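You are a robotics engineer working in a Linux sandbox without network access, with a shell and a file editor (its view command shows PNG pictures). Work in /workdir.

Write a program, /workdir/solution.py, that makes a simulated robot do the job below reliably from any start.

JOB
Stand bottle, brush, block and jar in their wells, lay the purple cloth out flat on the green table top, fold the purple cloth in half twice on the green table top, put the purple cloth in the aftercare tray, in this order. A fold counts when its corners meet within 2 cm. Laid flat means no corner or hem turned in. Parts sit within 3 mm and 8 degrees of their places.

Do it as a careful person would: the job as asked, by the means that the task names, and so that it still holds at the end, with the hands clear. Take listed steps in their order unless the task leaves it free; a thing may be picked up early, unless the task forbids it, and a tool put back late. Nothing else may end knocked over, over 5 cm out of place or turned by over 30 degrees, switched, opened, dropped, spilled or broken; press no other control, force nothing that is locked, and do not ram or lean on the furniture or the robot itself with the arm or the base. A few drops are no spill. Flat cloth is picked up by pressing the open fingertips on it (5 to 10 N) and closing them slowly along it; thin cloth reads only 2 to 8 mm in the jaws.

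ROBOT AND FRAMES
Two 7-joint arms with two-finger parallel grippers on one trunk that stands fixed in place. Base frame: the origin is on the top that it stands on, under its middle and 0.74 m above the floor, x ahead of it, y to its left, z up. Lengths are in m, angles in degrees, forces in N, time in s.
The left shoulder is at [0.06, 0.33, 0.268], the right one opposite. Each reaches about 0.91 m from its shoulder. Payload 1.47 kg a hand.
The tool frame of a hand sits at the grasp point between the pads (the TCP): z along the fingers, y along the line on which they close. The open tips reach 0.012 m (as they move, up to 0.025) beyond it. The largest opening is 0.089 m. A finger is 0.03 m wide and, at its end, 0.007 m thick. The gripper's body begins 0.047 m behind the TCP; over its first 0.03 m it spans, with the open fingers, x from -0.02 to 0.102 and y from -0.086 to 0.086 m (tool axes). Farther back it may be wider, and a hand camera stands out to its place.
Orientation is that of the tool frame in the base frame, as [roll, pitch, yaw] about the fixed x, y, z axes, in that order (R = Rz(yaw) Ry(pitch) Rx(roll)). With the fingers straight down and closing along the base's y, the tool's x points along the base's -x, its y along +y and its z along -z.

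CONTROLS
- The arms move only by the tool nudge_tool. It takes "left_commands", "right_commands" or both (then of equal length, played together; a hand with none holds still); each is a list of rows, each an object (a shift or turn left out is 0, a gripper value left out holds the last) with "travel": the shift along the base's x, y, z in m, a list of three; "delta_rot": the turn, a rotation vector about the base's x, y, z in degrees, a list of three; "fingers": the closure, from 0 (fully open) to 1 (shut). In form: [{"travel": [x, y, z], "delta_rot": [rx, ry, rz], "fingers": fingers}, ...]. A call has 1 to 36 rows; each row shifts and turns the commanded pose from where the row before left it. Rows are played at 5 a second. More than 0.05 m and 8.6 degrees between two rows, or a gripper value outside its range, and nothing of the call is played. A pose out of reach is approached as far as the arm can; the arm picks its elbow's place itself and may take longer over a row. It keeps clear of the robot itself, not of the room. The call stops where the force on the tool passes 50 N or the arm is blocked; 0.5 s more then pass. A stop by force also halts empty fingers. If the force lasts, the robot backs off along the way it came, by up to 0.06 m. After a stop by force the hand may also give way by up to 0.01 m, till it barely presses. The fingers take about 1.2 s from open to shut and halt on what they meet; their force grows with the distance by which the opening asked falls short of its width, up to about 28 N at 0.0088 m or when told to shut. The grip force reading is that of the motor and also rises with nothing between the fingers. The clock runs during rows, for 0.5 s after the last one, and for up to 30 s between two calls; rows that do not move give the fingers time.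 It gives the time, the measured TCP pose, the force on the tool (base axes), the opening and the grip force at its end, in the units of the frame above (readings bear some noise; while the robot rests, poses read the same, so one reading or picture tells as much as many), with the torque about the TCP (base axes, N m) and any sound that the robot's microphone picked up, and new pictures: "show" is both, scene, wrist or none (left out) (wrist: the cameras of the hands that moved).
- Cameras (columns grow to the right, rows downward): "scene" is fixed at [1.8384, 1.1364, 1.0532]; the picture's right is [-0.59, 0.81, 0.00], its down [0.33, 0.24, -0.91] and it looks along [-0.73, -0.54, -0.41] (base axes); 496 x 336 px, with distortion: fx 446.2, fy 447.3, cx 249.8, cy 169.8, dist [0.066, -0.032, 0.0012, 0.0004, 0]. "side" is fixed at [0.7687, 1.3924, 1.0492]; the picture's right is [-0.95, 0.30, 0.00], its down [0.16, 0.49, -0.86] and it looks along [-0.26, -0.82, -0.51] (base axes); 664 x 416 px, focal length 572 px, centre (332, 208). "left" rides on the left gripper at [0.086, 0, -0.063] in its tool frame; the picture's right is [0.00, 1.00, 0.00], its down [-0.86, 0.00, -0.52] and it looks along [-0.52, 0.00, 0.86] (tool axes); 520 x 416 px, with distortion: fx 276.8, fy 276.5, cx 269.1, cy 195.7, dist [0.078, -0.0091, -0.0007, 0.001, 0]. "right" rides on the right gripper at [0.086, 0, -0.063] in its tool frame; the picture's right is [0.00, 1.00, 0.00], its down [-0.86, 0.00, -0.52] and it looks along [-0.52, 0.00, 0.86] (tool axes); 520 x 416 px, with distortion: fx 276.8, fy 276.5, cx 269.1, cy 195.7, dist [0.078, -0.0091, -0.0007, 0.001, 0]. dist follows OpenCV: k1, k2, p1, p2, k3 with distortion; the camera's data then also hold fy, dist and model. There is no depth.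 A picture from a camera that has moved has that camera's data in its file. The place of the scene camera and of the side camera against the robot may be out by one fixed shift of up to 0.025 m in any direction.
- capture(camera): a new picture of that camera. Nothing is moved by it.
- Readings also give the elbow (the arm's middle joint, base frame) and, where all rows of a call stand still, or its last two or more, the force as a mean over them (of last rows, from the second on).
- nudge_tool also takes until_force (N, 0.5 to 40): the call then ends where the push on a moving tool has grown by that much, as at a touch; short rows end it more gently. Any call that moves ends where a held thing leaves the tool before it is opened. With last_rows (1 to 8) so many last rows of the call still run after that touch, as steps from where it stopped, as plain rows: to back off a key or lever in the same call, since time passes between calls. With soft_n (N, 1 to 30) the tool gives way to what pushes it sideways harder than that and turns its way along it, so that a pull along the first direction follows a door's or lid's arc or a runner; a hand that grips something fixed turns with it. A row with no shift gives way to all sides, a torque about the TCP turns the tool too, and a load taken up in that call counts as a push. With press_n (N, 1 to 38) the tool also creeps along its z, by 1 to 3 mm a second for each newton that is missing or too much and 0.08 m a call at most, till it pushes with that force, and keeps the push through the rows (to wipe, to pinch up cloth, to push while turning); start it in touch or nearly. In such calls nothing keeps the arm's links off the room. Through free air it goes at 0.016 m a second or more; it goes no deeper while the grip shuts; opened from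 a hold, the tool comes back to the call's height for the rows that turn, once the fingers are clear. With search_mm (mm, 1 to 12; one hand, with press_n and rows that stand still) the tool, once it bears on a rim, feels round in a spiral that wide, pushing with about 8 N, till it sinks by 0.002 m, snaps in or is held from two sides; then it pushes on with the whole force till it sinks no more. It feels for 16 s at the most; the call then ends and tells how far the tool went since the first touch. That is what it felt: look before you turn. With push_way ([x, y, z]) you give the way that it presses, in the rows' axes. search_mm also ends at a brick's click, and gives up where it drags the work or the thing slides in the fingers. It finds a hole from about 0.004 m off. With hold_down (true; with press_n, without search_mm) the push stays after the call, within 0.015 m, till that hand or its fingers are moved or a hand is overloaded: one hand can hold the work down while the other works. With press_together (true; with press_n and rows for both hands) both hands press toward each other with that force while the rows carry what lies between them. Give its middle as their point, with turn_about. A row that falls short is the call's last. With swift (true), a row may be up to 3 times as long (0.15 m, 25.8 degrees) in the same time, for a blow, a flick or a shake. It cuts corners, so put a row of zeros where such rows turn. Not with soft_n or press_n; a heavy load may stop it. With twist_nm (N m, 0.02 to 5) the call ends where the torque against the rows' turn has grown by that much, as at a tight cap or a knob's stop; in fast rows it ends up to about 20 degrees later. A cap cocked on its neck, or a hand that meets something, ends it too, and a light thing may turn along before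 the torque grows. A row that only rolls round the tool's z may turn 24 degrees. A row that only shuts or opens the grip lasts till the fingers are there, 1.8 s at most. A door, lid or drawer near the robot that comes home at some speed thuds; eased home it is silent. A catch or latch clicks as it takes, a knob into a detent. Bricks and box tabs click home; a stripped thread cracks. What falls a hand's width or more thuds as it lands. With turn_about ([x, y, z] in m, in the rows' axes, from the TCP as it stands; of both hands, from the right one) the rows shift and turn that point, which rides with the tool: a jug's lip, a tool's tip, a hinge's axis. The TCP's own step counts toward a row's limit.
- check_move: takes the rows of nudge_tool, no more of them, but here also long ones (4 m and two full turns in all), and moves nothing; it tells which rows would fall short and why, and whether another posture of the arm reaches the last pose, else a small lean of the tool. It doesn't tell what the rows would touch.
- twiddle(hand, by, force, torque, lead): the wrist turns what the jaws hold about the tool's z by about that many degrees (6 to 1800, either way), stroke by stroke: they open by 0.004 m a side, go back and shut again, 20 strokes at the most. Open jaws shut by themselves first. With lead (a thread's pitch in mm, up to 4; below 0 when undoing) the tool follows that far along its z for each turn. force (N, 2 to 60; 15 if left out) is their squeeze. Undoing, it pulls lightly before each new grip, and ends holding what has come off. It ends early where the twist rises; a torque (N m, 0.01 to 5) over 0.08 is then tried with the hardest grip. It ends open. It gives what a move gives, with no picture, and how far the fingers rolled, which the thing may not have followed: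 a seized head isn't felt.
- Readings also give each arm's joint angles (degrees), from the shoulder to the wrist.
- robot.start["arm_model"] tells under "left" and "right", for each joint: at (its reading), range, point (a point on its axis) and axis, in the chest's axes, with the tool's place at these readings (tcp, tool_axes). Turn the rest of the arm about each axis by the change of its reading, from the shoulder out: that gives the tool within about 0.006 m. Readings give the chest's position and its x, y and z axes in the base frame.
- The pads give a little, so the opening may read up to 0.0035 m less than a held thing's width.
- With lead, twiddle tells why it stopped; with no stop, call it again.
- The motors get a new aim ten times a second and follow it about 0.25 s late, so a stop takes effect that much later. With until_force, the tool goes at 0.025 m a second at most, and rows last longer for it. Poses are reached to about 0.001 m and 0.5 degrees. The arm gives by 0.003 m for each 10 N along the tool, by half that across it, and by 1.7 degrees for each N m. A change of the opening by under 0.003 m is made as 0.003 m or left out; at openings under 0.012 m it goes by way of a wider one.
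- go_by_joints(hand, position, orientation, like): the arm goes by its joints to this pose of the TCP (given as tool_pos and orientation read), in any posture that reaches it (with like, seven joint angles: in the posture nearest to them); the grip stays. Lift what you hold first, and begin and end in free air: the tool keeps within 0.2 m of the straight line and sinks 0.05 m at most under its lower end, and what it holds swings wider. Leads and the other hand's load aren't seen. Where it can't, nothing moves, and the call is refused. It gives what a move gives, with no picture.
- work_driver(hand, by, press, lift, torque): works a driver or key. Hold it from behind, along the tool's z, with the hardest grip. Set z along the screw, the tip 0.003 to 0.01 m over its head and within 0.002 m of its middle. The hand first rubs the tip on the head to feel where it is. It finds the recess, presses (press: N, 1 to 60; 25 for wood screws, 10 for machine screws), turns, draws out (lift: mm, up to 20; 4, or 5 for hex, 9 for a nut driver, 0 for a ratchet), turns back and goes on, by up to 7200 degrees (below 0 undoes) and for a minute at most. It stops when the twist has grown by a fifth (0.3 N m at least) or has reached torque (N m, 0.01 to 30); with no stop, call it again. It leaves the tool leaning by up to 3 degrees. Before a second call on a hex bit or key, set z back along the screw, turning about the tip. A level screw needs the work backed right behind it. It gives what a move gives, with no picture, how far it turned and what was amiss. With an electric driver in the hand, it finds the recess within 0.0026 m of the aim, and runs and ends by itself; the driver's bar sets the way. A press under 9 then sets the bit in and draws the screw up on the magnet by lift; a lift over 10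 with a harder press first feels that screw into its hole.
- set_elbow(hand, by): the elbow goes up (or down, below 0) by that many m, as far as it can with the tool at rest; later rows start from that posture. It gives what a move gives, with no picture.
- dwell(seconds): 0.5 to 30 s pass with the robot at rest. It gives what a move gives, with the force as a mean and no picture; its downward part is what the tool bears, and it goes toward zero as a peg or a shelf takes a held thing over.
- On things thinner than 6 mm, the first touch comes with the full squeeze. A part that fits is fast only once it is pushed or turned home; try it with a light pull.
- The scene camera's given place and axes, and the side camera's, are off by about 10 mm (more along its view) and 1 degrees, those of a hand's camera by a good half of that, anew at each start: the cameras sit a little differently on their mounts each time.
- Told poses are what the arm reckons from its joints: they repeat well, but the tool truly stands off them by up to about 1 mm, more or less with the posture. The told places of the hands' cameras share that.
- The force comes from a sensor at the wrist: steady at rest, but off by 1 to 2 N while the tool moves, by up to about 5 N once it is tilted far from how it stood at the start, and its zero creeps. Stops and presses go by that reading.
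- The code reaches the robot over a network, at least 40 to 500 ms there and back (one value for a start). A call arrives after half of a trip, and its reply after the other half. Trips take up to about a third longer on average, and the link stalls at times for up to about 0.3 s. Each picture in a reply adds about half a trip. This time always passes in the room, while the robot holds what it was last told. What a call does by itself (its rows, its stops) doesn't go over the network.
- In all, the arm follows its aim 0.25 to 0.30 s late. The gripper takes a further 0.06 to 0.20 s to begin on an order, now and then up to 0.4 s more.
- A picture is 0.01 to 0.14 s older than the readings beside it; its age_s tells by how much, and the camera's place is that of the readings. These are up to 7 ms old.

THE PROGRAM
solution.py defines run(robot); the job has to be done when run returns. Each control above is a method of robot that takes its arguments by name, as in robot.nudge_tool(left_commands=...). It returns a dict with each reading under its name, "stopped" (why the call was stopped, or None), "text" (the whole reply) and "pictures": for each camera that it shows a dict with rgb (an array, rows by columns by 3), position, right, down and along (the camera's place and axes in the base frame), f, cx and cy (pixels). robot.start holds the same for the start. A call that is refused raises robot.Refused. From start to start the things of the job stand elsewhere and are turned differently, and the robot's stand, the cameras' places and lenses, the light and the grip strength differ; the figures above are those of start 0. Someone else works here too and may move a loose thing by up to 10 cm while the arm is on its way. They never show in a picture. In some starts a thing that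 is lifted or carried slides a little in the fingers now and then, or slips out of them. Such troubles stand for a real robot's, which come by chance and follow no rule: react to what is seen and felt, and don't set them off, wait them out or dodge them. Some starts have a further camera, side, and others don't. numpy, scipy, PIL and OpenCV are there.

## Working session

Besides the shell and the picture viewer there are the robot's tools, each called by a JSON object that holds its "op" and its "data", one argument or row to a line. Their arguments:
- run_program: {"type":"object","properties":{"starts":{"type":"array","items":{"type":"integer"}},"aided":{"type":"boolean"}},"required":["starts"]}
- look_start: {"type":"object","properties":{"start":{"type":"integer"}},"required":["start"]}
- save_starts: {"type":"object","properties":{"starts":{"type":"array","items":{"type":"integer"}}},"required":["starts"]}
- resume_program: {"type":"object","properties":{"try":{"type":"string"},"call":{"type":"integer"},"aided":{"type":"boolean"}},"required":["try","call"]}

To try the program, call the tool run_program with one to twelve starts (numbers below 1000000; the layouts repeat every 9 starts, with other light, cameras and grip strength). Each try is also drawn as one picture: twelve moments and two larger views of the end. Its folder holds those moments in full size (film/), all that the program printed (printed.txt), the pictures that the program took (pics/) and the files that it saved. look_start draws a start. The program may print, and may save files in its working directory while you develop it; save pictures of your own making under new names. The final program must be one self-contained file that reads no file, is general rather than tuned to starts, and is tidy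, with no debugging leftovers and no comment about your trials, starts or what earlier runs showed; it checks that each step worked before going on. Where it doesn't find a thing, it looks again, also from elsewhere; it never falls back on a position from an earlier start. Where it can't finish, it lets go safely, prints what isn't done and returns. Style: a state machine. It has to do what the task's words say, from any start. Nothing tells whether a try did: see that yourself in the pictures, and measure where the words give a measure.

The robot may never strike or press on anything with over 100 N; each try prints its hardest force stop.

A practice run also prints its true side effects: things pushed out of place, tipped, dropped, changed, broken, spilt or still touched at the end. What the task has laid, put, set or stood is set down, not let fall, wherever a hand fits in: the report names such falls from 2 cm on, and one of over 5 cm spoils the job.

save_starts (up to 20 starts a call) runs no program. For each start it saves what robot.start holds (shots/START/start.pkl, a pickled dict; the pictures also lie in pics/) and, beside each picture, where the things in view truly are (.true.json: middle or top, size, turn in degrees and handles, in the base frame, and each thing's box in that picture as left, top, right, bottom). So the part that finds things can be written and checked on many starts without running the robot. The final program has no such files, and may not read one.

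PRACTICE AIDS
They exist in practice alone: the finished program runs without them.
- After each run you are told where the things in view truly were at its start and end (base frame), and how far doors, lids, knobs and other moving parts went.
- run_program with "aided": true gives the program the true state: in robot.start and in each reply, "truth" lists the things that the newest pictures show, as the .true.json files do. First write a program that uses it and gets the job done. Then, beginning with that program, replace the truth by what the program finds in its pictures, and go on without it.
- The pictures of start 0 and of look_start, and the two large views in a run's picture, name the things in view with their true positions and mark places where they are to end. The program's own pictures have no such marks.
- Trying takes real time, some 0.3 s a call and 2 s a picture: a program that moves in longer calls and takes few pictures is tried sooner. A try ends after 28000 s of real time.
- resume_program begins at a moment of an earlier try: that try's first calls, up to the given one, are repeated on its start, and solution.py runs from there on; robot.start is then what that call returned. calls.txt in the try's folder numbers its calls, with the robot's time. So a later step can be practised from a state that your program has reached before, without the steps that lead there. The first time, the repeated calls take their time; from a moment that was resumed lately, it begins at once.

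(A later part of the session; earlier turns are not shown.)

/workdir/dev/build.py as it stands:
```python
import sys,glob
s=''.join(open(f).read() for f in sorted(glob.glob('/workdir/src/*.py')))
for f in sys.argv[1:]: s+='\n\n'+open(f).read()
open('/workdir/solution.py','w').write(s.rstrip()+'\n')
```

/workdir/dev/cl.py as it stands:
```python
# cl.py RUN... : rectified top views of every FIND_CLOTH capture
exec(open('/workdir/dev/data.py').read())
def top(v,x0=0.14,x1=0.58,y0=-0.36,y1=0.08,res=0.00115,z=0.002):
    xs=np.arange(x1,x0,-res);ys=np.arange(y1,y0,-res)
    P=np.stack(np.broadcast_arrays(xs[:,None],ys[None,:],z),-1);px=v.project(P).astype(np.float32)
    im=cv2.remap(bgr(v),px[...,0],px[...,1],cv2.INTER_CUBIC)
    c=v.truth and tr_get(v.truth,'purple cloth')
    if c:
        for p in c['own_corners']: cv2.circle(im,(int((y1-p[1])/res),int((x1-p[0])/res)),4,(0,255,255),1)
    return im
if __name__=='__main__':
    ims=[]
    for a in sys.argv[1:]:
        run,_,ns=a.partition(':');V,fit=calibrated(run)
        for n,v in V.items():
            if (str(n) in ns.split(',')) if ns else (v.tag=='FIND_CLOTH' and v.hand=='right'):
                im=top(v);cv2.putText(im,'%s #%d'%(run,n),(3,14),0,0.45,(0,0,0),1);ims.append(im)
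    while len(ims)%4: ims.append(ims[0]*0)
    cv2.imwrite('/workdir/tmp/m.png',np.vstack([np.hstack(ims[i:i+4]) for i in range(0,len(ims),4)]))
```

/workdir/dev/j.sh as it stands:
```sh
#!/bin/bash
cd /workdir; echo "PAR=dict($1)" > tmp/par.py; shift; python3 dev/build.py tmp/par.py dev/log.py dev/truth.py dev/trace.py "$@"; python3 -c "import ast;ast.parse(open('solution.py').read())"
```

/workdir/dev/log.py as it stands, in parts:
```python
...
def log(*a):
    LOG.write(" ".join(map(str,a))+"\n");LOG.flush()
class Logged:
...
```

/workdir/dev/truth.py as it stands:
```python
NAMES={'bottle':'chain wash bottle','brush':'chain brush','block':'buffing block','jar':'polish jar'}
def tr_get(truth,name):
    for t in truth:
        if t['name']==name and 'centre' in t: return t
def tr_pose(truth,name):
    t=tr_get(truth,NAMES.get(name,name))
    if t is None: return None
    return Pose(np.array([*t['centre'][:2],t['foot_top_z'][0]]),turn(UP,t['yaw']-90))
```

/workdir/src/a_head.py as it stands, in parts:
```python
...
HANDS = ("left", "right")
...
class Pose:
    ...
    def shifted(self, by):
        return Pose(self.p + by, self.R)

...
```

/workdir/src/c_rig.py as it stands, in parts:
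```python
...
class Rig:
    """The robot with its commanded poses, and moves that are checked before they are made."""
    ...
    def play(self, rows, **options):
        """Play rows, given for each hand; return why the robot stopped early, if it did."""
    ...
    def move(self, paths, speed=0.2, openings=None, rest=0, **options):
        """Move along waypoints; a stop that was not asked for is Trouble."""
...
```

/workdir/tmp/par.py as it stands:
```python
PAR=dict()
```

{"op": "run_program", "data": {
  "starts": [81,82,83,84,85,86,87,88,89,90,91,92],
  "aided": true
}}

```text
start 81: the program ran to its end; ended at 510 s after 221 calls; force stops 0; side effects: none; picture: runs/085_start81/film.png
truly, at the start (base frame, m): aftercare tray middle [0.339, -0.394, 0.014], turned 86.0 degrees; chain wash bottle middle [0.187, -0.213, 0.04], turned 103.0 degrees; chain brush middle [0.267, -0.153, 0.038], turned 98.0 degrees; buffing block middle [0.357, -0.254, 0.03], turned 100.0 degrees; polish jar middle [0.466, -0.193, 0.021], turned 91.0 degrees; purple cloth middle [0.341, 0.232, 0.013], its own corners [[0.457, 0.168, 0.001], [0.467, 0.328, 0.003], [0.196, 0.3, 0.001], [0.206, 0.143, 0.007]], 62% lying open; green table top top [0.185, -0.072, 0.0], turned -90.0 degrees; aftercare tray top [0.371, -0.396, 0.004], turned -94.0 degrees; wooden tray middle [0.228, 0.145, 0.009], turned 85.0 degrees
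truly, at the end (base frame, m): aftercare tray middle [0.339, -0.394, 0.014], turned 86.0 degrees; chain wash bottle middle [0.242, -0.454, 0.044], turned 103.0 degrees; chain brush middle [0.246, -0.412, 0.042], turned 78.0 degrees; buffing block middle [0.248, -0.375, 0.034], turned 85.0 degrees; polish jar middle [0.251, -0.325, 0.025], turned 90.0 degrees; purple cloth middle [0.377, -0.396, 0.008], its own corners [[0.315, -0.323, 0.007], [0.321, -0.321, 0.009], [0.316, -0.328, 0.01], [0.321, -0.325, 0.005]], 26% lying open; green table top top [0.185, -0.072, 0.0], turned -90.0 degrees; aftercare tray top [0.371, -0.396, 0.004], turned -94.0 degrees; wooden tray middle [0.228, 0.145, 0.009], turned 85.0 degrees; battery pack middle [0.27, 0.468, 0.025], turned 90.0 degrees; red lead middle [0.385, 0.538, 0.003]; yellow lead middle [0.465, 0.538, 0.003]; lens stand middle [0.269, 0.57, 0.055], turned 90.0 degrees

start 82: the program ran to its end; ended at 560 s after 220 calls; force stops 0; side effects: none; picture: runs/085_start82/film.png
truly, at the start (base frame, m): aftercare tray middle [0.288, -0.376, 0.014], turned 89.0 degrees; chain wash bottle middle [0.164, -0.109, 0.04], turned 126.0 degrees; chain brush middle [0.238, -0.128, 0.038], turned 94.0 degrees; buffing block middle [0.415, -0.167, 0.03], turned 61.0 degrees; polish jar middle [0.486, -0.286, 0.021], turned 66.0 degrees; purple cloth middle [0.341, 0.232, 0.012], its own corners [[0.458, 0.135, 0.026], [0.464, 0.327, 0.003], [0.195, 0.302, 0.001], [0.205, 0.142, 0.007]], 63% lying open; green table top top [0.185, -0.073, 0.0], turned -90.0 degrees; aftercare tray top [0.32, -0.376, 0.004], turned -91.0 degrees; wooden tray middle [0.299, 0.153, 0.009], turned 81.0 degrees
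truly, at the end (base frame, m): aftercare tray middle [0.287, -0.377, 0.014], turned 88.0 degrees; chain wash bottle middle [0.193, -0.442, 0.044], turned 124.0 degrees; chain brush middle [0.194, -0.399, 0.042], turned 73.0 degrees; buffing block middle [0.196, -0.362, 0.034], turned 87.0 degrees; polish jar middle [0.197, -0.314, 0.025], turned 66.0 degrees; purple cloth middle [0.326, -0.38, 0.008], its own corners [[0.26, -0.31, 0.008], [0.266, -0.306, 0.009], [0.263, -0.317, 0.011], [0.266, -0.312, 0.005]], 27% lying open; green table top top [0.185, -0.073, 0.0], turned -90.0 degrees; aftercare tray top [0.319, -0.378, 0.004], turned -92.0 degrees; wooden tray middle [0.299, 0.153, 0.009], turned 81.0 degrees; battery pack middle [0.27, 0.468, 0.025], turned 90.0 degrees; red lead middle [0.385, 0.538, 0.003]; yellow lead middle [0.465, 0.538, 0.003]; lens stand middle [0.269, 0.57, 0.055], turned 90.0 degrees

start 83: the program ran to its end; ended at 495 s after 218 calls; force stops 0; side effects: none; picture: runs/085_start83/film.png
truly, at the start (base frame, m): aftercare tray middle [0.357, -0.382, 0.014], turned 88.0 degrees; chain wash bottle middle [0.359, -0.16, 0.04], turned 76.0 degrees; chain brush middle [0.26, -0.176, 0.038], turned 77.0 degrees; buffing block middle [0.353, -0.112, 0.03], turned 113.0 degrees; polish jar middle [0.442, -0.112, 0.021], turned 86.0 degrees; purple cloth middle [0.341, 0.232, 0.013], its own corners [[0.453, 0.169, 0.001], [0.467, 0.329, 0.003], [0.196, 0.301, 0.001], [0.205, 0.143, 0.007]], 61% lying open; green table top top [0.185, -0.072, 0.0], turned -90.0 degrees; aftercare tray top [0.389, -0.383, 0.004], turned -92.0 degrees; wooden tray middle [0.245, 0.145, 0.009], turned 82.0 degrees
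truly, at the end (base frame, m): aftercare tray middle [0.357, -0.386, 0.014], turned 86.0 degrees; chain wash bottle middle [0.26, -0.447, 0.044], turned 74.0 degrees; chain brush middle [0.263, -0.405, 0.042], turned 4.0 degrees; buffing block middle [0.265, -0.367, 0.034], turned 86.0 degrees; polish jar middle [0.269, -0.319, 0.025], turned 86.0 degrees; purple cloth middle [0.396, -0.395, 0.008], its own corners [[0.332, -0.324, 0.007], [0.34, -0.318, 0.008], [0.338, -0.325, 0.011], [0.335, -0.326, 0.005]], 27% lying open; green table top top [0.185, -0.072, 0.0], turned -90.0 degrees; aftercare tray top [0.389, -0.388, 0.004], turned -94.0 degrees; wooden tray middle [0.245, 0.145, 0.009], turned 82.0 degrees; battery pack middle [0.27, 0.468, 0.025], turned 90.0 degrees; red lead middle [0.385, 0.538, 0.003]; yellow lead middle [0.465, 0.538, 0.003]; lens stand middle [0.269, 0.57, 0.055], turned 90.0 degrees

start 84: the program ran to its end; ended at 573 s after 226 calls; force stops 0; side effects: none; picture: runs/085_start84/film.png
truly, at the start (base frame, m): aftercare tray middle [0.369, -0.384, 0.014], turned 89.0 degrees; chain wash bottle middle [0.346, -0.156, 0.04], turned 124.0 degrees; chain brush middle [0.2, -0.131, 0.038], turned 78.0 degrees; buffing block middle [0.333, -0.235, 0.03], turned 71.0 degrees; polish jar middle [0.481, -0.157, 0.021], turned 67.0 degrees; purple cloth middle [0.341, 0.231, 0.015], its own corners [[0.459, 0.182, 0.006], [0.465, 0.319, 0.023], [0.198, 0.301, 0.006], [0.205, 0.143, 0.007]], 60% lying open; green table top top [0.185, -0.073, 0.0], turned -90.0 degrees; aftercare tray top [0.401, -0.384, 0.004], turned -91.0 degrees; wooden tray middle [0.303, 0.222, 0.009], turned 91.0 degrees
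truly, at the end (base frame, m): aftercare tray middle [0.369, -0.384, 0.014], turned 89.0 degrees; chain wash bottle middle [0.276, -0.45, 0.044], turned 122.0 degrees; chain brush middle [0.276, -0.408, 0.042], turned 26.0 degrees; buffing block middle [0.276, -0.37, 0.034], turned 89.0 degrees; polish jar middle [0.277, -0.32, 0.025], turned 65.0 degrees; purple cloth middle [0.407, -0.389, 0.008], its own corners [[0.341, -0.321, 0.007], [0.34, -0.319, 0.008], [0.339, -0.328, 0.01], [0.347, -0.322, 0.005]], 27% lying open; green table top top [0.185, -0.073, 0.0], turned -90.0 degrees; aftercare tray top [0.401, -0.384, 0.004], turned -91.0 degrees; wooden tray middle [0.303, 0.222, 0.009], turned 91.0 degrees; battery pack middle [0.27, 0.468, 0.025], turned 90.0 degrees; red lead middle [0.385, 0.538, 0.003]; yellow lead middle [0.465, 0.538, 0.003]; lens stand middle [0.269, 0.57, 0.055], turned 90.0 degrees

start 85: the program ran to its end; ended at 513 s after 210 calls; force stops 0; side effects: none; picture: runs/085_start85/film.png
truly, at the start (base frame, m): aftercare tray middle [0.339, -0.39, 0.014], turned 84.0 degrees; chain wash bottle middle [0.207, -0.148, 0.04], turned 53.0 degrees; chain brush middle [0.245, -0.201, 0.038], turned 113.0 degrees; buffing block middle [0.321, -0.172, 0.03], turned 81.0 degrees; polish jar middle [0.432, -0.148, 0.021], turned 116.0 degrees; purple cloth middle [0.341, 0.232, 0.013], its own corners [[0.452, 0.19, 0.009], [0.468, 0.327, 0.003], [0.196, 0.3, 0.001], [0.204, 0.144, 0.007]], 61% lying open; green table top top [0.185, -0.073, 0.0], turned -90.0 degrees; aftercare tray top [0.371, -0.393, 0.004], turned -96.0 degrees; wooden tray middle [0.271, 0.138, 0.009], turned 94.0 degrees
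truly, at the end (base frame, m): aftercare tray middle [0.337, -0.392, 0.014], turned 83.0 degrees; chain wash bottle middle [0.237, -0.447, 0.044], turned 52.0 degrees; chain brush middle [0.243, -0.405, 0.042], turned 66.0 degrees; buffing block middle [0.248, -0.368, 0.034], turned 82.0 degrees; polish jar middle [0.254, -0.32, 0.025], turned 116.0 degrees; purple cloth middle [0.374, -0.399, 0.008], its own corners [[0.317, -0.322, 0.007], [0.32, -0.317, 0.009], [0.317, -0.327, 0.01], [0.322, -0.326, 0.005]], 27% lying open; green table top top [0.185, -0.073, 0.0], turned -90.0 degrees; aftercare tray top [0.369, -0.396, 0.004], turned -97.0 degrees; wooden tray middle [0.271, 0.138, 0.009], turned 94.0 degrees; battery pack middle [0.27, 0.468, 0.025], turned 90.0 degrees; red lead middle [0.385, 0.538, 0.003]; yellow lead middle [0.465, 0.538, 0.003]; lens stand middle [0.269, 0.57, 0.055], turned 90.0 degrees

start 86: the program ran to its end; ended at 452 s after 208 calls; force stops 0; side effects: none; picture: runs/085_start86/film.png
truly, at the start (base frame, m): aftercare tray middle [0.379, -0.384, 0.014], turned 90.0 degrees; chain wash bottle middle [0.257, -0.12, 0.04], turned 106.0 degrees; chain brush middle [0.313, -0.132, 0.038], turned 110.0 degrees; buffing block middle [0.405, -0.221, 0.03], turned 89.0 degrees; polish jar middle [0.464, -0.135, 0.021], turned 109.0 degrees; purple cloth middle [0.341, 0.23, 0.014], its own corners [[0.463, 0.172, 0.006], [0.462, 0.318, 0.006], [0.196, 0.299, 0.008], [0.204, 0.143, 0.007]], 60% lying open; green table top top [0.185, -0.072, 0.0], turned -90.0 degrees; aftercare tray top [0.411, -0.384, 0.004], turned -90.0 degrees; wooden tray middle [0.338, 0.216, 0.009], turned 93.0 degrees
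truly, at the end (base frame, m): aftercare tray middle [0.38, -0.384, 0.014], turned 90.0 degrees; chain wash bottle middle [0.287, -0.452, 0.044], turned 106.0 degrees; chain brush middle [0.287, -0.41, 0.042], turned 65.0 degrees; buffing block middle [0.288, -0.372, 0.034], turned 90.0 degrees; polish jar middle [0.288, -0.323, 0.025], turned 109.0 degrees; purple cloth middle [0.416, -0.385, 0.008], its own corners [[0.345, -0.319, 0.007], [0.35, -0.315, 0.009], [0.348, -0.325, 0.01], [0.351, -0.322, 0.005]], 27% lying open; green table top top [0.185, -0.072, 0.0], turned -90.0 degrees; aftercare tray top [0.412, -0.384, 0.004], turned -90.0 degrees; wooden tray middle [0.338, 0.216, 0.009], turned 93.0 degrees; battery pack middle [0.27, 0.468, 0.025], turned 90.0 degrees; red lead middle [0.385, 0.538, 0.003]; yellow lead middle [0.465, 0.538, 0.003]; lens stand middle [0.269, 0.57, 0.055], turned 90.0 degrees

start 87: the program ran to its end; ended at 1044 s after 477 calls; force stops 0; side effects: none; picture: runs/085_start87/film.png
truly, at the start (base frame, m): aftercare tray middle [0.378, -0.397, 0.014], turned 88.0 degrees; chain wash bottle middle [0.306, -0.148, 0.04], turned 52.0 degrees; chain brush middle [0.245, -0.127, 0.038], turned 65.0 degrees; buffing block middle [0.349, -0.235, 0.03], turned 117.0 degrees; polish jar middle [0.416, -0.135, 0.021], turned 98.0 degrees; purple cloth middle [0.341, 0.235, 0.011], its own corners [[0.455, 0.157, 0.001], [0.467, 0.328, 0.003], [0.196, 0.299, 0.001], [0.208, 0.145, 0.006]], 61% lying open; green table top top [0.185, -0.073, 0.0], turned -90.0 degrees; aftercare tray top [0.41, -0.398, 0.004], turned -92.0 degrees; wooden tray middle [0.277, 0.115, 0.009], turned 70.0 degrees
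truly, at the end (base frame, m): aftercare tray middle [0.381, -0.394, 0.014], turned 87.0 degrees; chain wash bottle middle [0.286, -0.457, 0.044], turned 52.0 degrees; chain brush middle [0.288, -0.415, 0.042], turned 45.0 degrees; buffing block middle [0.291, -0.377, 0.034], turned 87.0 degrees; polish jar middle [0.293, -0.327, 0.025], turned 98.0 degrees; purple cloth middle [0.385, -0.132, 0.001], its own corners [[0.23, -0.262, 0.001], [0.504, -0.284, 0.002], [0.534, -0.008, 0.001], [0.309, -0.047, 0.001]], 100% lying open; green table top top [0.185, -0.073, 0.0], turned -90.0 degrees; aftercare tray top [0.413, -0.395, 0.004], turned -93.0 degrees; wooden tray middle [0.282, 0.155, 0.009], turned 79.0 degrees; battery pack middle [0.27, 0.468, 0.025], turned 90.0 degrees; red lead middle [0.385, 0.538, 0.003]; yellow lead middle [0.465, 0.538, 0.003]; lens stand middle [0.269, 0.57, 0.055], turned 90.0 degrees

start 88: the program ran to its end; ended at 476 s after 214 calls; force stops 0; side effects: none; picture: runs/085_start88/film.png
truly, at the start (base frame, m): aftercare tray middle [0.372, -0.402, 0.014], turned 93.0 degrees; chain wash bottle middle [0.273, -0.257, 0.04], turned 66.0 degrees; chain brush middle [0.23, -0.166, 0.038], turned 57.0 degrees; buffing block middle [0.356, -0.131, 0.03], turned 54.0 degrees; polish jar middle [0.493, -0.118, 0.021], turned 116.0 degrees; purple cloth middle [0.341, 0.233, 0.011], its own corners [[0.443, 0.186, 0.003], [0.467, 0.328, 0.003], [0.196, 0.299, 0.001], [0.204, 0.145, 0.007]], 61% lying open; green table top top [0.185, -0.072, 0.0], turned -90.0 degrees; aftercare tray top [0.404, -0.4, 0.004], turned -87.0 degrees; wooden tray middle [0.262, 0.129, 0.009], turned 84.0 degrees
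truly, at the end (base frame, m): aftercare tray middle [0.373, -0.402, 0.014], turned 93.0 degrees; chain wash bottle middle [0.285, -0.475, 0.044], turned 67.0 degrees; chain brush middle [0.282, -0.433, 0.042], turned 11.0 degrees; buffing block middle [0.28, -0.395, 0.034], turned 93.0 degrees; polish jar middle [0.278, -0.346, 0.025], turned 116.0 degrees; purple cloth middle [0.411, -0.403, 0.008], its own corners [[0.34, -0.339, 0.007], [0.34, -0.337, 0.009], [0.338, -0.346, 0.01], [0.344, -0.342, 0.005]], 27% lying open; green table top top [0.185, -0.072, 0.0], turned -90.0 degrees; aftercare tray top [0.405, -0.4, 0.004], turned -87.0 degrees; wooden tray middle [0.262, 0.129, 0.009], turned 84.0 degrees; battery pack middle [0.27, 0.468, 0.025], turned 90.0 degrees; red lead middle [0.385, 0.538, 0.003]; yellow lead middle [0.465, 0.538, 0.003]; lens stand middle [0.269, 0.57, 0.055], turned 90.0 degrees

start 89: the program ran to its end; ended at 570 s after 245 calls; force stops 0; side effects: none; picture: runs/085_start89/film.png
truly, at the start (base frame, m): aftercare tray middle [0.301, -0.399, 0.014], turned 85.0 degrees; chain wash bottle middle [0.176, -0.23, 0.04], turned 62.0 degrees; chain brush middle [0.257, -0.221, 0.038], turned 96.0 degrees; buffing block middle [0.328, -0.251, 0.03], turned 90.0 degrees; polish jar middle [0.472, -0.19, 0.021], turned 129.0 degrees; purple cloth middle [0.341, 0.238, 0.01], its own corners [[0.447, 0.18, 0.001], [0.468, 0.328, 0.003], [0.196, 0.3, 0.001], [0.207, 0.143, 0.007]], 61% lying open; green table top top [0.185, -0.073, 0.0], turned -90.0 degrees; aftercare tray top [0.333, -0.401, 0.004], turned -95.0 degrees; wooden tray middle [0.272, 0.119, 0.009], turned 103.0 degrees
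truly, at the end (base frame, m): aftercare tray middle [0.297, -0.411, 0.014], turned 82.0 degrees; chain wash bottle middle [0.196, -0.465, 0.044], turned 60.0 degrees; chain brush middle [0.202, -0.424, 0.042], turned 48.0 degrees; buffing block middle [0.206, -0.386, 0.034], turned 82.0 degrees; polish jar middle [0.213, -0.337, 0.025], turned 125.0 degrees; purple cloth middle [0.343, -0.405, 0.008], its own corners [[0.287, -0.325, 0.007], [0.288, -0.328, 0.008], [0.283, -0.339, 0.01], [0.291, -0.328, 0.005]], 27% lying open; green table top top [0.185, -0.073, 0.0], turned -90.0 degrees; aftercare tray top [0.328, -0.415, 0.004], turned -98.0 degrees; wooden tray middle [0.272, 0.139, 0.009], turned 98.0 degrees; battery pack middle [0.27, 0.468, 0.025], turned 90.0 degrees; red lead middle [0.385, 0.538, 0.003]; yellow lead middle [0.465, 0.538, 0.003]; lens stand middle [0.269, 0.57, 0.055], turned 90.0 degrees

start 90: the program ran to its end; ended at 559 s after 227 calls; force stops 0; side effects: none; picture: runs/085_start90/film.png
truly, at the start (base frame, m): aftercare tray middle [0.339, -0.394, 0.014], turned 86.0 degrees; chain wash bottle middle [0.187, -0.213, 0.04], turned 103.0 degrees; chain brush middle [0.267, -0.153, 0.038], turned 98.0 degrees; buffing block middle [0.357, -0.254, 0.03], turned 100.0 degrees; polish jar middle [0.466, -0.193, 0.021], turned 91.0 degrees; purple cloth middle [0.341, 0.232, 0.013], its own corners [[0.457, 0.168, 0.001], [0.467, 0.328, 0.003], [0.196, 0.3, 0.001], [0.206, 0.143, 0.007]], 62% lying open; green table top top [0.185, -0.072, 0.0], turned -90.0 degrees; aftercare tray top [0.371, -0.396, 0.004], turned -94.0 degrees; wooden tray middle [0.228, 0.145, 0.009], turned 85.0 degrees
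truly, at the end (base frame, m): aftercare tray middle [0.338, -0.394, 0.014], turned 85.0 degrees; chain wash bottle middle [0.241, -0.454, 0.044], turned 102.0 degrees; chain brush middle [0.244, -0.412, 0.042], turned 77.0 degrees; buffing block middle [0.247, -0.374, 0.034], turned 86.0 degrees; polish jar middle [0.251, -0.325, 0.025], turned 91.0 degrees; purple cloth middle [0.376, -0.399, 0.008], its own corners [[0.313, -0.327, 0.007], [0.316, -0.323, 0.008], [0.314, -0.333, 0.01], [0.316, -0.33, 0.005]], 27% lying open; green table top top [0.185, -0.072, 0.0], turned -90.0 degrees; aftercare tray top [0.37, -0.397, 0.004], turned -95.0 degrees; wooden tray middle [0.228, 0.145, 0.009], turned 85.0 degrees; battery pack middle [0.27, 0.468, 0.025], turned 90.0 degrees; red lead middle [0.385, 0.538, 0.003]; yellow lead middle [0.465, 0.538, 0.003]; lens stand middle [0.269, 0.57, 0.055], turned 90.0 degrees

start 91: the program ran to its end; ended at 549 s after 218 calls; force stops 0; side effects: none; picture: runs/085_start91/film.png
truly, at the start (base frame, m): aftercare tray middle [0.288, -0.376, 0.014], turned 89.0 degrees; chain wash bottle middle [0.164, -0.109, 0.04], turned 126.0 degrees; chain brush middle [0.238, -0.128, 0.038], turned 94.0 degrees; buffing block middle [0.415, -0.167, 0.03], turned 61.0 degrees; polish jar middle [0.486, -0.286, 0.021], turned 66.0 degrees; purple cloth middle [0.341, 0.232, 0.012], its own corners [[0.458, 0.135, 0.026], [0.464, 0.327, 0.003], [0.195, 0.302, 0.001], [0.205, 0.142, 0.007]], 63% lying open; green table top top [0.185, -0.072, 0.0], turned -90.0 degrees; aftercare tray top [0.32, -0.376, 0.004], turned -91.0 degrees; wooden tray middle [0.299, 0.153, 0.009], turned 81.0 degrees
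truly, at the end (base frame, m): aftercare tray middle [0.288, -0.376, 0.014], turned 89.0 degrees; chain wash bottle middle [0.196, -0.442, 0.044], turned 126.0 degrees; chain brush middle [0.195, -0.4, 0.042], turned 74.0 degrees; buffing block middle [0.197, -0.363, 0.034], turned 89.0 degrees; polish jar middle [0.197, -0.313, 0.025], turned 66.0 degrees; purple cloth middle [0.329, -0.383, 0.008], its own corners [[0.263, -0.314, 0.007], [0.271, -0.309, 0.008], [0.27, -0.317, 0.012], [0.267, -0.316, 0.005]], 28% lying open; green table top top [0.185, -0.072, 0.0], turned -90.0 degrees; aftercare tray top [0.32, -0.376, 0.004], turned -91.0 degrees; wooden tray middle [0.299, 0.153, 0.009], turned 81.0 degrees; battery pack middle [0.27, 0.468, 0.025], turned 90.0 degrees; red lead middle [0.385, 0.538, 0.003]; yellow lead middle [0.465, 0.538, 0.003]; lens stand middle [0.269, 0.57, 0.055], turned 90.0 degrees

start 92: the program ran to its end; ended at 520 s after 240 calls; force stops 0; side effects: none; picture: runs/085_start92/film.png
truly, at the start (base frame, m): aftercare tray middle [0.357, -0.382, 0.014], turned 88.0 degrees; chain wash bottle middle [0.359, -0.16, 0.04], turned 76.0 degrees; chain brush middle [0.26, -0.176, 0.038], turned 77.0 degrees; buffing block middle [0.353, -0.112, 0.03], turned 113.0 degrees; polish jar middle [0.442, -0.112, 0.021], turned 86.0 degrees; purple cloth middle [0.341, 0.232, 0.013], its own corners [[0.453, 0.169, 0.001], [0.467, 0.329, 0.003], [0.196, 0.301, 0.001], [0.205, 0.143, 0.007]], 61% lying open; green table top top [0.185, -0.072, 0.0], turned -90.0 degrees; aftercare tray top [0.389, -0.383, 0.004], turned -92.0 degrees; wooden tray middle [0.245, 0.145, 0.009], turned 82.0 degrees
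truly, at the end (base frame, m): aftercare tray middle [0.358, -0.384, 0.014], turned 88.0 degrees; chain wash bottle middle [0.264, -0.448, 0.044], turned 78.0 degrees; chain brush middle [0.266, -0.406, 0.042], turned 58.0 degrees; buffing block middle [0.266, -0.369, 0.034], turned 88.0 degrees; polish jar middle [0.268, -0.319, 0.025], turned 86.0 degrees; purple cloth middle [0.398, -0.388, 0.008], its own corners [[0.335, -0.316, 0.007], [0.336, -0.314, 0.008], [0.333, -0.324, 0.01], [0.34, -0.318, 0.005]], 27% lying open; green table top top [0.185, -0.072, 0.0], turned -90.0 degrees; aftercare tray top [0.39, -0.385, 0.004], turned -92.0 degrees; wooden tray middle [0.245, 0.145, 0.009], turned 82.0 degrees; battery pack middle [0.27, 0.468, 0.025], turned 90.0 degrees; red lead middle [0.385, 0.538, 0.003]; yellow lead middle [0.465, 0.538, 0.003]; lens stand middle [0.269, 0.57, 0.055], turned 90.0 degrees
```

```bash
cd /workdir && grep -E "STATE|cloth|pinched|draw|push|^> [A-Z_]+:" runs/085_start87/log.txt | sed -n '/FIND_CLOTH/,$p' | grep -v "^> cloth" | cut -c1-150 | head -48; wc -l tmp/rl.txt; grep -E "STAGE|FAIL| m-?[0-9] " tmp/rl.txt
```

```text
STATE FIND_CLOTH 198.9 n 100
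> TRUE cloth [[455, 157, 1], [467, 328, 3], [196, 299, 1], [208, 145, 6]] dist [171, 295, 247, 273, 317, 155] {'lies_open': 0.61}
STATE MAKE_ROOM 211.6 n 108
> push 0.135 0.06200000000000001
STATE FIND_CLOTH 226.5 n 113
> TRUE cloth [[446, 227, 1], [467, 326, 3], [191, 312, 1], [209, 169, 7]] dist [101, 269, 244, 276, 302, 144] {'lies_open': 0.48}
STATE MAKE_ROOM 230.2 n 115
STATE DRAW_CLOTH 230.2 n 115
> draw [0.3007 0.2094 0.    ] 0.008 [ 0.3591 -0.2458  0.004 ]
  #120 242s nudge {'press_n': 7, 'push_way': [0, 0, -1]} l p[0.3013, 0.209, 0.0315] F[-1.4, 0.9, 9.4] w0.0283 q[42, -12, -19, 169, -10, 22, 34]  
  #121 245s nudge {'press_n': 7, 'push_way': [0, 0, -1]} l p[0.3016, 0.2223, 0.0313] F[0.2, -1.2, 5.7] w0.0024 q[40, -13, -20, 170, -12, 23, 32]  
> pinched [0.0024]
STATE FIND_CLOTH 256.9 n 125
> TRUE cloth [[504, -177, 1], [487, -1, 3], [216, -49, 1], [325, -232, 1]] dist [177, 315, 187, 275, 282, 213] {'lies_open': 0.87}
STATE LAY_FLAT 264.2 n 128
  #134 278s nudge {'press_n': 7, 'push_way': [0, 0, -1]} l p[0.2346, -0.0702, 0.026] F[-0.2, 0.9, 6.8] w0.0360 q[54, 16, 12, 136, -6, 29, 80] r p[0.48
  #135 281s nudge {'press_n': 7, 'push_way': [0, 0, -1]} l p[0.2377, -0.0872, 0.0264] F[-0.1, 1.8, 7.1] w0.0032 q[55, 18, 11, 132, -7, 30, 82] r p[0.4
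> pinched [0.0024, 0.0029]
STATE FIND_CLOTH 300.1 n 140
> TRUE cloth [[339, -272, 1], [550, -274, -66], [547, -4, -69], [393, -58, 1]] dist [221, 346, 221, 270, 275, 178] {'lies_open': 0.77}
STATE PULL_BACK 310.0 n 145
  #155 332s nudge {'press_n': 5, 'push_way': [0, 0, -1]} l p[0.3534, -0.0525, 0.0273] F[-0.5, 0.6, 4.0] w0.0036 q[56, 22, -3, 126, 2, 32, 142] r p[0.3
  #156 336s nudge {'press_n': 5, 'push_way': [0, 0, -1]} l p[0.262, -0.0471, 0.0272] F[1.3, 0.6, 6.3] w0.0040 q[63, 14, -1, 138, 0, 28, 150] r p[0.256
STATE FIND_CLOTH 337.7 n 157
> TRUE cloth [[241, -268, 1], [516, -281, 2], [528, -4, 1], [306, -55, 1]] dist [275, 390, 223, 277, 309, 228] {'lies_open': 0.99}
STATE LAY_FLAT 357.2 n 167
  #176 376s nudge {'press_n': 7, 'push_way': [0, 0, -1]} l p[0.5055, -0.0155, 0.0261] F[-0.9, 0.9, 6.7] w0.0360 q[41, 34, -3, 106, 3, 40, -56] r p[0.4
  #177 379s nudge {'press_n': 7, 'push_way': [0, 0, -1]} l p[0.4894, -0.0152, 0.0261] F[1.4, 0.4, 7.0] w0.0029 q[42, 32, -3, 110, 2, 39, -55] r p[0.47
> pinched [0.0029, 0.0024]
STATE FIND_CLOTH 396.7 n 182
> TRUE cloth [[324, -269, 1], [553, -283, -51], [550, -10, -69], [392, -55, 1]] dist [235, 351, 225, 274, 284, 179] {'lies_open': 0.8}
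STATE PULL_BACK 407.5 n 187
  #196 426s nudge {'press_n': 5, 'push_way': [0, 0, -1]} l p[0.3493, -0.0487, 0.0268] F[-0.9, 0.5, 5.9] w0.0036 q[50, 21, 2, 128, -2, 32, -38] r p[0.3
  #197 430s nudge {'press_n': 5, 'push_way': [0, 0, -1]} l p[0.262, -0.0479, 0.027] F[1.2, -0.1, 5.6] w0.0040 q[57, 14, 5, 138, -3, 28, -28] r p[0.256
STATE FIND_CLOTH 431.7 n 198
> TRUE cloth [[242, -270, 1], [516, -280, 2], [529, -3, 1], [307, -53, 1]] dist [274, 392, 227, 277, 309, 228] {'lies_open': 1.0}
STATE LAY_FLAT 452.3 n 209
  #218 471s nudge {'press_n': 7, 'push_way': [0, 0, -1]} l p[0.5058, -0.0156, 0.0263] F[-1.0, 1.3, 8.4] w0.0360 q[32, 34, 6, 106, -5, 40, -51] r p[0.4
  #219 474s nudge {'press_n': 7, 'push_way': [0, 0, -1]} l p[0.4898, -0.015, 0.0262] F[0.5, 0.2, 7.4] w0.0029 q[33, 32, 6, 110, -6, 39, -50] r p[0.477
> pinched [0.0029, 0.0029]
STATE FIND_CLOTH 492.0 n 224
> TRUE cloth [[337, -271, 1], [551, -274, -65], [551, -1, -71], [397, -54, 1]] dist [224, 352, 225, 273, 277, 178] {'lies_open': 0.76}
STATE PULL_BACK 502.6 n 229
  #238 522s nudge {'press_n': 5, 'push_way': [0, 0, -1]} l p[0.3566, -0.0491, 0.0269] F[-0.1, 0.2, 4.1] w0.0029 q[41, 22, 11, 126, -8, 32, -34] r p[0.
  #239 526s nudge {'press_n': 5, 'push_way': [0, 0, -1]} l p[0.2617, -0.0406, 0.027] F[1.2, -0.8, 3.9] w0.0032 q[46, 14, 15, 139, -8, 28, -27] r p[0.2
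STATE FIND_CLOTH 528.5 n 240
> TRUE cloth [[231, -264, 1], [505, -283, 2], [528, -6, 1], [304, -49, 1]] dist [275, 393, 227, 278, 308, 228] {'lies_open': 0.99}
STATE LAY_FLAT 551.8 n 253
112 tmp/rl.txt
11 bot m24 g32 t42 10s | bru m18 g56 t15 2s | blo m9 g40 t15 1s | jar m21 g74 t15 5s
83 bot m19 g16 t15 2s | bru m26 g69 t15 3s | blo m2 g6 t15 1s | jar m32 g75 t0 1s
92 bot m5 g13 t15 5s | bru m15 g46 t15 7s | blo m26 g54 t15 0s | jar m27 g59 t0 1s
```

```bash
cd /workdir && python3 dev/cl.py 085_start87:128,167 081_start80:117 085_start89:$(grep -A12 "STATE FIND_CLOTH" runs/085_start89/log.txt | grep "capture right FIND_CLOTH" | head -1 | sed 's/.*#\([0-9]*\) .*/\1/') && for f in runs/08[15]_*/log.txt; do echo -n "${f:5:11} "; grep -A40 "> draw" $f | grep -m1 "TRUE cloth" | cut -c14-130; echo; done | grep "\["
```

```text
081_start69 [[354, -165, 1], [465, 2, 3], [194, -62, 1], [325, -251, 1]] dist [201, 190, 91, 278, 289, 230] {'lies_open': 0.81}
081_start70 [[419, -174, 1], [521, -38, 3], [243, -48, 1], [356, -216, 1]] dist [170, 216, 76, 278, 243, 202] {'lies_open': 0.8}
081_start71 [[454, -171, 6], [523, -16, 3], [245, -22, 1], [303, -181, 1]] dist [170, 257, 151, 278, 275, 169] {'lies_open': 0.75
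081_start72 [[414, -177, 1], [504, -29, 3], [227, -32, 1], [347, -190, 1]] dist [173, 237, 68, 277, 225, 198] {'lies_open': 0.81}
081_start74 [[504, -289, 2], [508, -21, 3], [231, -36, 1], [367, -177, 1]] dist [268, 372, 177, 277, 210, 196] {'lies_open': 0.84
081_start75 [[417, -156, 1], [460, 19, 3], [190, -47, 1], [376, -181, 1]] dist [180, 252, 48, 278, 217, 229] {'lies_open': 0.8}
081_start76 [[470, -177, 1], [457, 10, 3], [188, -65, 1], [392, -233, 1]] dist [187, 303, 96, 279, 252, 264] {'lies_open': 0.81}
081_start77 [[377, -163, 1], [488, 2, 3], [212, -31, 1], [371, -184, 1]] dist [199, 211, 22, 278, 220, 221] {'lies_open': 0.76}
081_start78 [[447, 219, 4], [467, 326, 3], [192, 310, 1], [212, 173, 6]] dist [109, 271, 239, 275, 297, 139] {'lies_open': 0.49}
081_start80 [[429, -112, 1], [457, 7, 3], [192, -80, 1], [336, -221, 1]] dist [122, 239, 143, 279, 258, 202] {'lies_open': 0.77}
085_start81 [[440, -185, 4], [492, -12, 3], [216, -23, 1], [339, -156, 1]] dist [181, 276, 105, 276, 210, 181] {'lies_open': 0.82
085_start82 [[384, -181, 1], [496, -5, 3], [218, -11, 1], [342, -164, 1]] dist [209, 238, 45, 278, 221, 197] {'lies_open': 0.8}
085_start83 [[520, -276, 2], [495, -11, 3], [221, -42, 1], [338, -201, 1]] dist [266, 380, 197, 276, 246, 197] {'lies_open': 0.91
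085_start84 [[374, -172, 1], [513, -7, 3], [235, -12, 1], [347, -167, 1]] dist [216, 212, 27, 278, 231, 191] {'lies_open': 0.77}
085_start85 [[460, -166, 6], [521, -26, 3], [242, -28, 1], [341, -149, 1]] dist [153, 258, 120, 279, 218, 156] {'lies_open': 0.7}
085_start86 [[412, -147, 1], [507, -1, 3], [231, -22, 1], [349, -185, 4]] dist [174, 220, 74, 277, 243, 201] {'lies_open': 0.81}
085_start87 [[504, -177, 1], [487, -1, 3], [216, -49, 1], [325, -232, 1]] dist [177, 315, 187, 275, 282, 213] {'lies_open': 0.87}
085_start88 [[414, -164, 1], [517, -35, 3], [239, -44, 1], [331, -209, 1]] dist [165, 212, 94, 278, 255, 189] {'lies_open': 0.79}
085_start89 [[487, -174, 1], [455, 10, 3], [191, -75, 1], [350, -216, 1]] dist [187, 312, 143, 277, 249, 213] {'lies_open': 0.87}
085_start90 [[466, -172, 1], [448, 10, 3], [183, -69, 1], [365, -189, 1]] dist [183, 301, 102, 277, 216, 218] {'lies_open': 0.81}
085_start91 [[376, -158, 1], [462, 11, 3], [224, -13, 2], [359, -166, 1]] dist [190, 210, 19, 239, 205, 204] {'lies_open': 0.67}
085_start92 [[465, -183, 1], [517, -23, 3], [240, -28, 1], [339, -175, 1]] dist [168, 273, 126, 277, 234, 177] {'lies_open': 0.82
```

View /workdir/tmp/m.png

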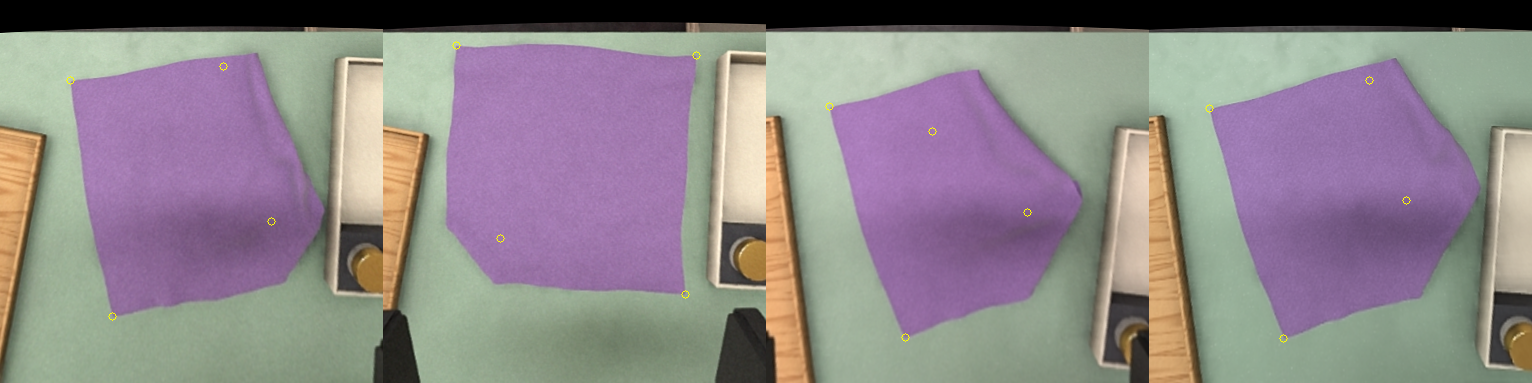

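View /workdir/runs/085_start87/film.png

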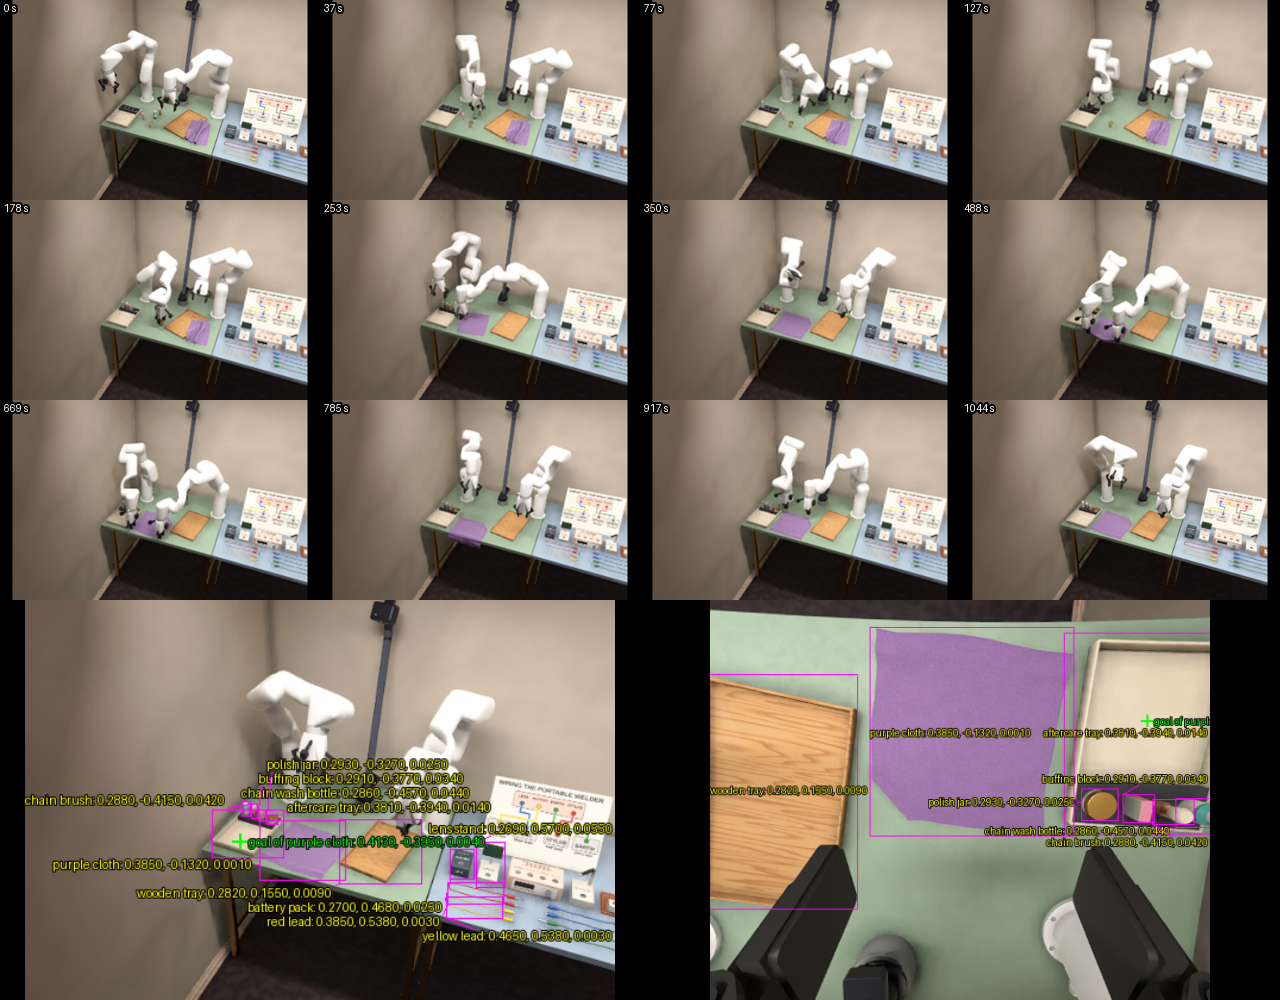

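```bash
cd /workdir && ls runs/085_start87/film; sed -n '/^STATE DRAW_CLOTH/,/^STATE PULL_BACK/p' runs/085_start87/log.txt | grep -E "^  #|STATE" | cut -c1-175 | head -34; grep -c REFUSED runs/085_start87/log.txt; sed -n 126,128p runs/085_start87/calls.txt
```

```text
00_0s.png
01_37s.png
02_77s.png
03_127s.png
04_178s.png
05_253s.png
06_350s.png
07_488s.png
08_669s.png
09_785s.png
10_917s.png
11_1044s.png
STATE DRAW_CLOTH 230.2 n 115
  #116 234s go_by  l p[0.5322, 0.1248, 0.4197] F[-1.4, 0.2, 0.6] w0.0883 q[32, -22, 3, 136, 77, -8, -20]  
  #117 236s go_by  l p[0.3008, 0.2094, 0.1698] F[-0.1, -0.1, 0.5] w0.0883 q[42, -39, -15, 160, -11, 59, 36]  
  #118 238s nudge  l p[0.2999, 0.2099, 0.0606] F[0.1, 0.1, 0.8] w0.0283 q[41, -21, -18, 169, -12, 31, 35]  
  #119 241s nudge {'until_force': 4.8999999999999995} l p[0.3009, 0.2094, 0.0318] F[0.8, 0.1, 2.3] w0.0283 q[42, -12, -19, 170, -10, 22, 34] STOP stopped in row 9 (left hand):
  #120 242s nudge {'press_n': 7, 'push_way': [0, 0, -1]} l p[0.3013, 0.209, 0.0315] F[-1.4, 0.9, 9.4] w0.0283 q[42, -12, -19, 169, -10, 22, 34]  
  #121 245s nudge {'press_n': 7, 'push_way': [0, 0, -1]} l p[0.3016, 0.2223, 0.0313] F[0.2, -1.2, 5.7] w0.0024 q[40, -13, -20, 170, -12, 23, 32]  
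  #122 246s nudge  l p[0.3002, 0.2241, 0.035] F[0.0, 0.1, 0.7] w0.0024 q[40, -15, -20, 171, -12, 24, 32]  
  #123 253s nudge  l p[0.3586, -0.2461, 0.0294] F[0.2, 0.0, 1.3] w0.0024 q[63, 48, -1, 79, 1, 52, 62]  
  #124 255s nudge {'press_n': 3} l p[0.3587, -0.2609, 0.0295] F[0.2, 0.2, 0.7] w0.0316 q[64, 51, -1, 74, 0, 55, 63]  
  #125 257s nudge  l p[0.3588, -0.2609, 0.0892] F[0.2, 0.1, 0.5] w0.0316 q[64, 46, -1, 72, 0, 61, 63]  
STATE FIND_CLOTH 256.9 n 125
  #126 261s nudge  l p[0.4003, 0.2608, 0.2189] F[0.0, 0.1, 0.6] w0.0316 q[36, -25, -22, 141, -10, 63, 20]  
  #127 264s nudge  r p[0.4174, -0.1331, 0.3187] F[-0.3, 0.3, -0.1] w0.0888 q[-9, -21, 33, 121, 10, 73, 20]  
  #128 capture right FIND_CLOTH
STATE LAY_FLAT 264.2 n 128
  #129 268s nudge  r p[0.4792, -0.0265, 0.1747] F[-0.1, 0.3, -0.2] w0.0355 q[-5, 16, 44, 111, -14, 58, 36]  
  #130 271s nudge  l p[0.2335, -0.0697, 0.1751] F[0.1, 0.2, 0.8] w0.0355 q[54, -3, 12, 129, 1, 54, 75]  
  #131 273s nudge  l p[0.234, -0.0691, 0.0373] F[0.1, 0.1, 0.8] w0.0355 q[54, 14, 12, 136, -5, 30, 80] r p[0.4794, -0.026, 0.0372] F[0.0, -0.1, -0.2] w0.0355 q[3, 31, 35, 116,
  #132 275s nudge {'until_force': 4.8999999999999995} l p[0.234, -0.0695, 0.0263] F[0.2, 0.3, 1.8] w0.0360 q[54, 16, 12, 136, -6, 29, 80] STOP stopped in row 5 (left hand): th
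  #133 277s nudge {'until_force': 4.8999999999999995} r p[0.4796, -0.0252, 0.0265] F[0.3, -0.1, 0.7] w0.0360 q[4, 32, 34, 116, -27, 40, 45] STOP stopped in row 5 (right hand):
  #134 278s nudge {'press_n': 7, 'push_way': [0, 0, -1]} l p[0.2346, -0.0702, 0.026] F[-0.2, 0.9, 6.8] w0.0360 q[54, 16, 12, 136, -6, 29, 80] r p[0.4806, -0.0251, 0.0264] F[-1
  #135 281s nudge {'press_n': 7, 'push_way': [0, 0, -1]} l p[0.2377, -0.0872, 0.0264] F[-0.1, 1.8, 7.1] w0.0032 q[55, 18, 11, 132, -7, 30, 82] r p[0.4838, -0.0414, 0.0265] F[-
  #136 282s nudge  l p[0.2376, -0.087, 0.029] F[-0.1, 0.1, 0.6] w0.0024 q[55, 18, 12, 132, -6, 30, 81] r p[0.4821, -0.0433, 0.0279] F[-0.3, 0.2, 0.1] w0.0029 q[2, 31, 34, 118,
  #137 290s nudge  l p[0.2338, -0.0045, 0.2686] F[0.8, -0.7, 0.7] w0.0024 q[44, -1, 3, 113, 24, 94, -49] r p[0.226, -0.2499, 0.2693] F[0.3, 0.4, -0.2] w0.0024 q[-20, -33, 27, 
  #138 296s nudge  l p[0.573, -0.016, 0.0374] F[0.0, 0.1, 0.5] w0.0024 q[38, 42, -6, 89, 5, 49, -61] r p[0.5644, -0.2617, 0.0379] F[0.0, 0.5, -0.2] w0.0024 q[-20, 27, 28, 119,
  #139 298s nudge  l p[0.5964, -0.017, 0.0372] F[0.0, 0.1, 0.6] w0.0496 q[37, 46, -5, 82, 5, 52, -62] r p[0.5884, -0.2628, 0.037] F[0.3, 0.2, -0.2] w0.0504 q[-18, 31, 27, 113,
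  #140 300s nudge  l p[0.6065, -0.0172, 0.098] F[0.0, 0.0, 0.5] w0.0496 q[36, 43, -5, 77, 4, 60, -62] r p[0.5981, -0.2622, 0.0978] F[0.0, 0.3, -0.4] w0.0504 q[-19, 26, 29, 109
STATE FIND_CLOTH 300.1 n 140
  #141 304s nudge  l p[0.3987, 0.2606, 0.2202] F[0.0, 0.1, 0.6] w0.0496 q[32, -25, -18, 141, -8, 63, 19]  
  #142 308s nudge  r p[0.4175, -0.1319, 0.3187] F[-0.1, -0.2, -0.4] w0.0888 q[-14, -23, 37, 120, 12, 73, 18]  
  #143 capture right FIND_CLOTH
  #144 310s nudge  r p[0.458, -0.1319, 0.3288] F[0.0, 0.0, -0.3] w0.0888 q[-17, -14, 39, 113, 7, 74, 21]  
  #145 capture right FIND_CLOTH
0
126 261.2 s nudge_tool
127 264.2 s nudge_tool
128 264.4 s capture
```

```bash
cd /workdir && cat > tmp/x.py <<'E'
def corners(robot,tag):
    for cam in ('side','scene'):
        try: robot.capture(camera=cam);break
        except Exception as e: log('no',cam)
    c=tr_get(robot.truth,'purple cloth');C=np.array(c['own_corners']);D=np.linalg.norm(C[:,None]-C,axis=-1)
    log('> ',tag,(C*1000).round().astype(int).tolist(),(D[np.triu_indices(4,1)]*1000).round().astype(int).tolist())
def run(robot):
    try:
        robot=Logged(robot);rig=Rig(robot)
        corners(robot,'hang');robot.capture(camera='scene')
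        rig.move({h:[rig.aim[h].shifted((0.08,0,0.07))] for h in HANDS},0.1,rest=3)
        corners(robot,'high');robot.capture(camera='scene')
        for amp in (0.03,0.06):
            rows=[{'travel':[0,0,s*amp]} for s in (1,-1,1,-1,1,-1)]
            rig.play({h:rows+[{}]*4 for h in HANDS},swift=True)
            corners(robot,'shaken z %s'%amp)
            rows=[{'travel':[s*amp,0,0]} for s in (1,-1,1,-1,1,-1)]
            rig.play({h:rows+[{}]*8 for h in HANDS},swift=True)
            corners(robot,'shaken x %s'%amp)
        robot.capture(camera='scene')
    except Exception: log(traceback.format_exc())
E
dev/j.sh "" tmp/x.py; cat tmp/rl.txt | grep -E "STAGE|FAIL| m-?[0-9] "; wc -l tmp/rl.txt
```

```text
11 bot m24 g32 t42 10s | bru m18 g56 t15 2s | blo m9 g40 t15 1s | jar m21 g74 t15 5s
83 bot m19 g16 t15 2s | bru m26 g69 t15 3s | blo m2 g6 t15 1s | jar m32 g75 t0 1s
92 bot m5 g13 t15 5s | bru m15 g46 t15 7s | blo m26 g54 t15 0s | jar m27 g59 t0 1s
112 bot m24 g3 t15 4s | bru m20 g32 t15 2s | blo m9 g77 t0 1s | jar m27 g46 t15 3s
118 tmp/rl.txt
```

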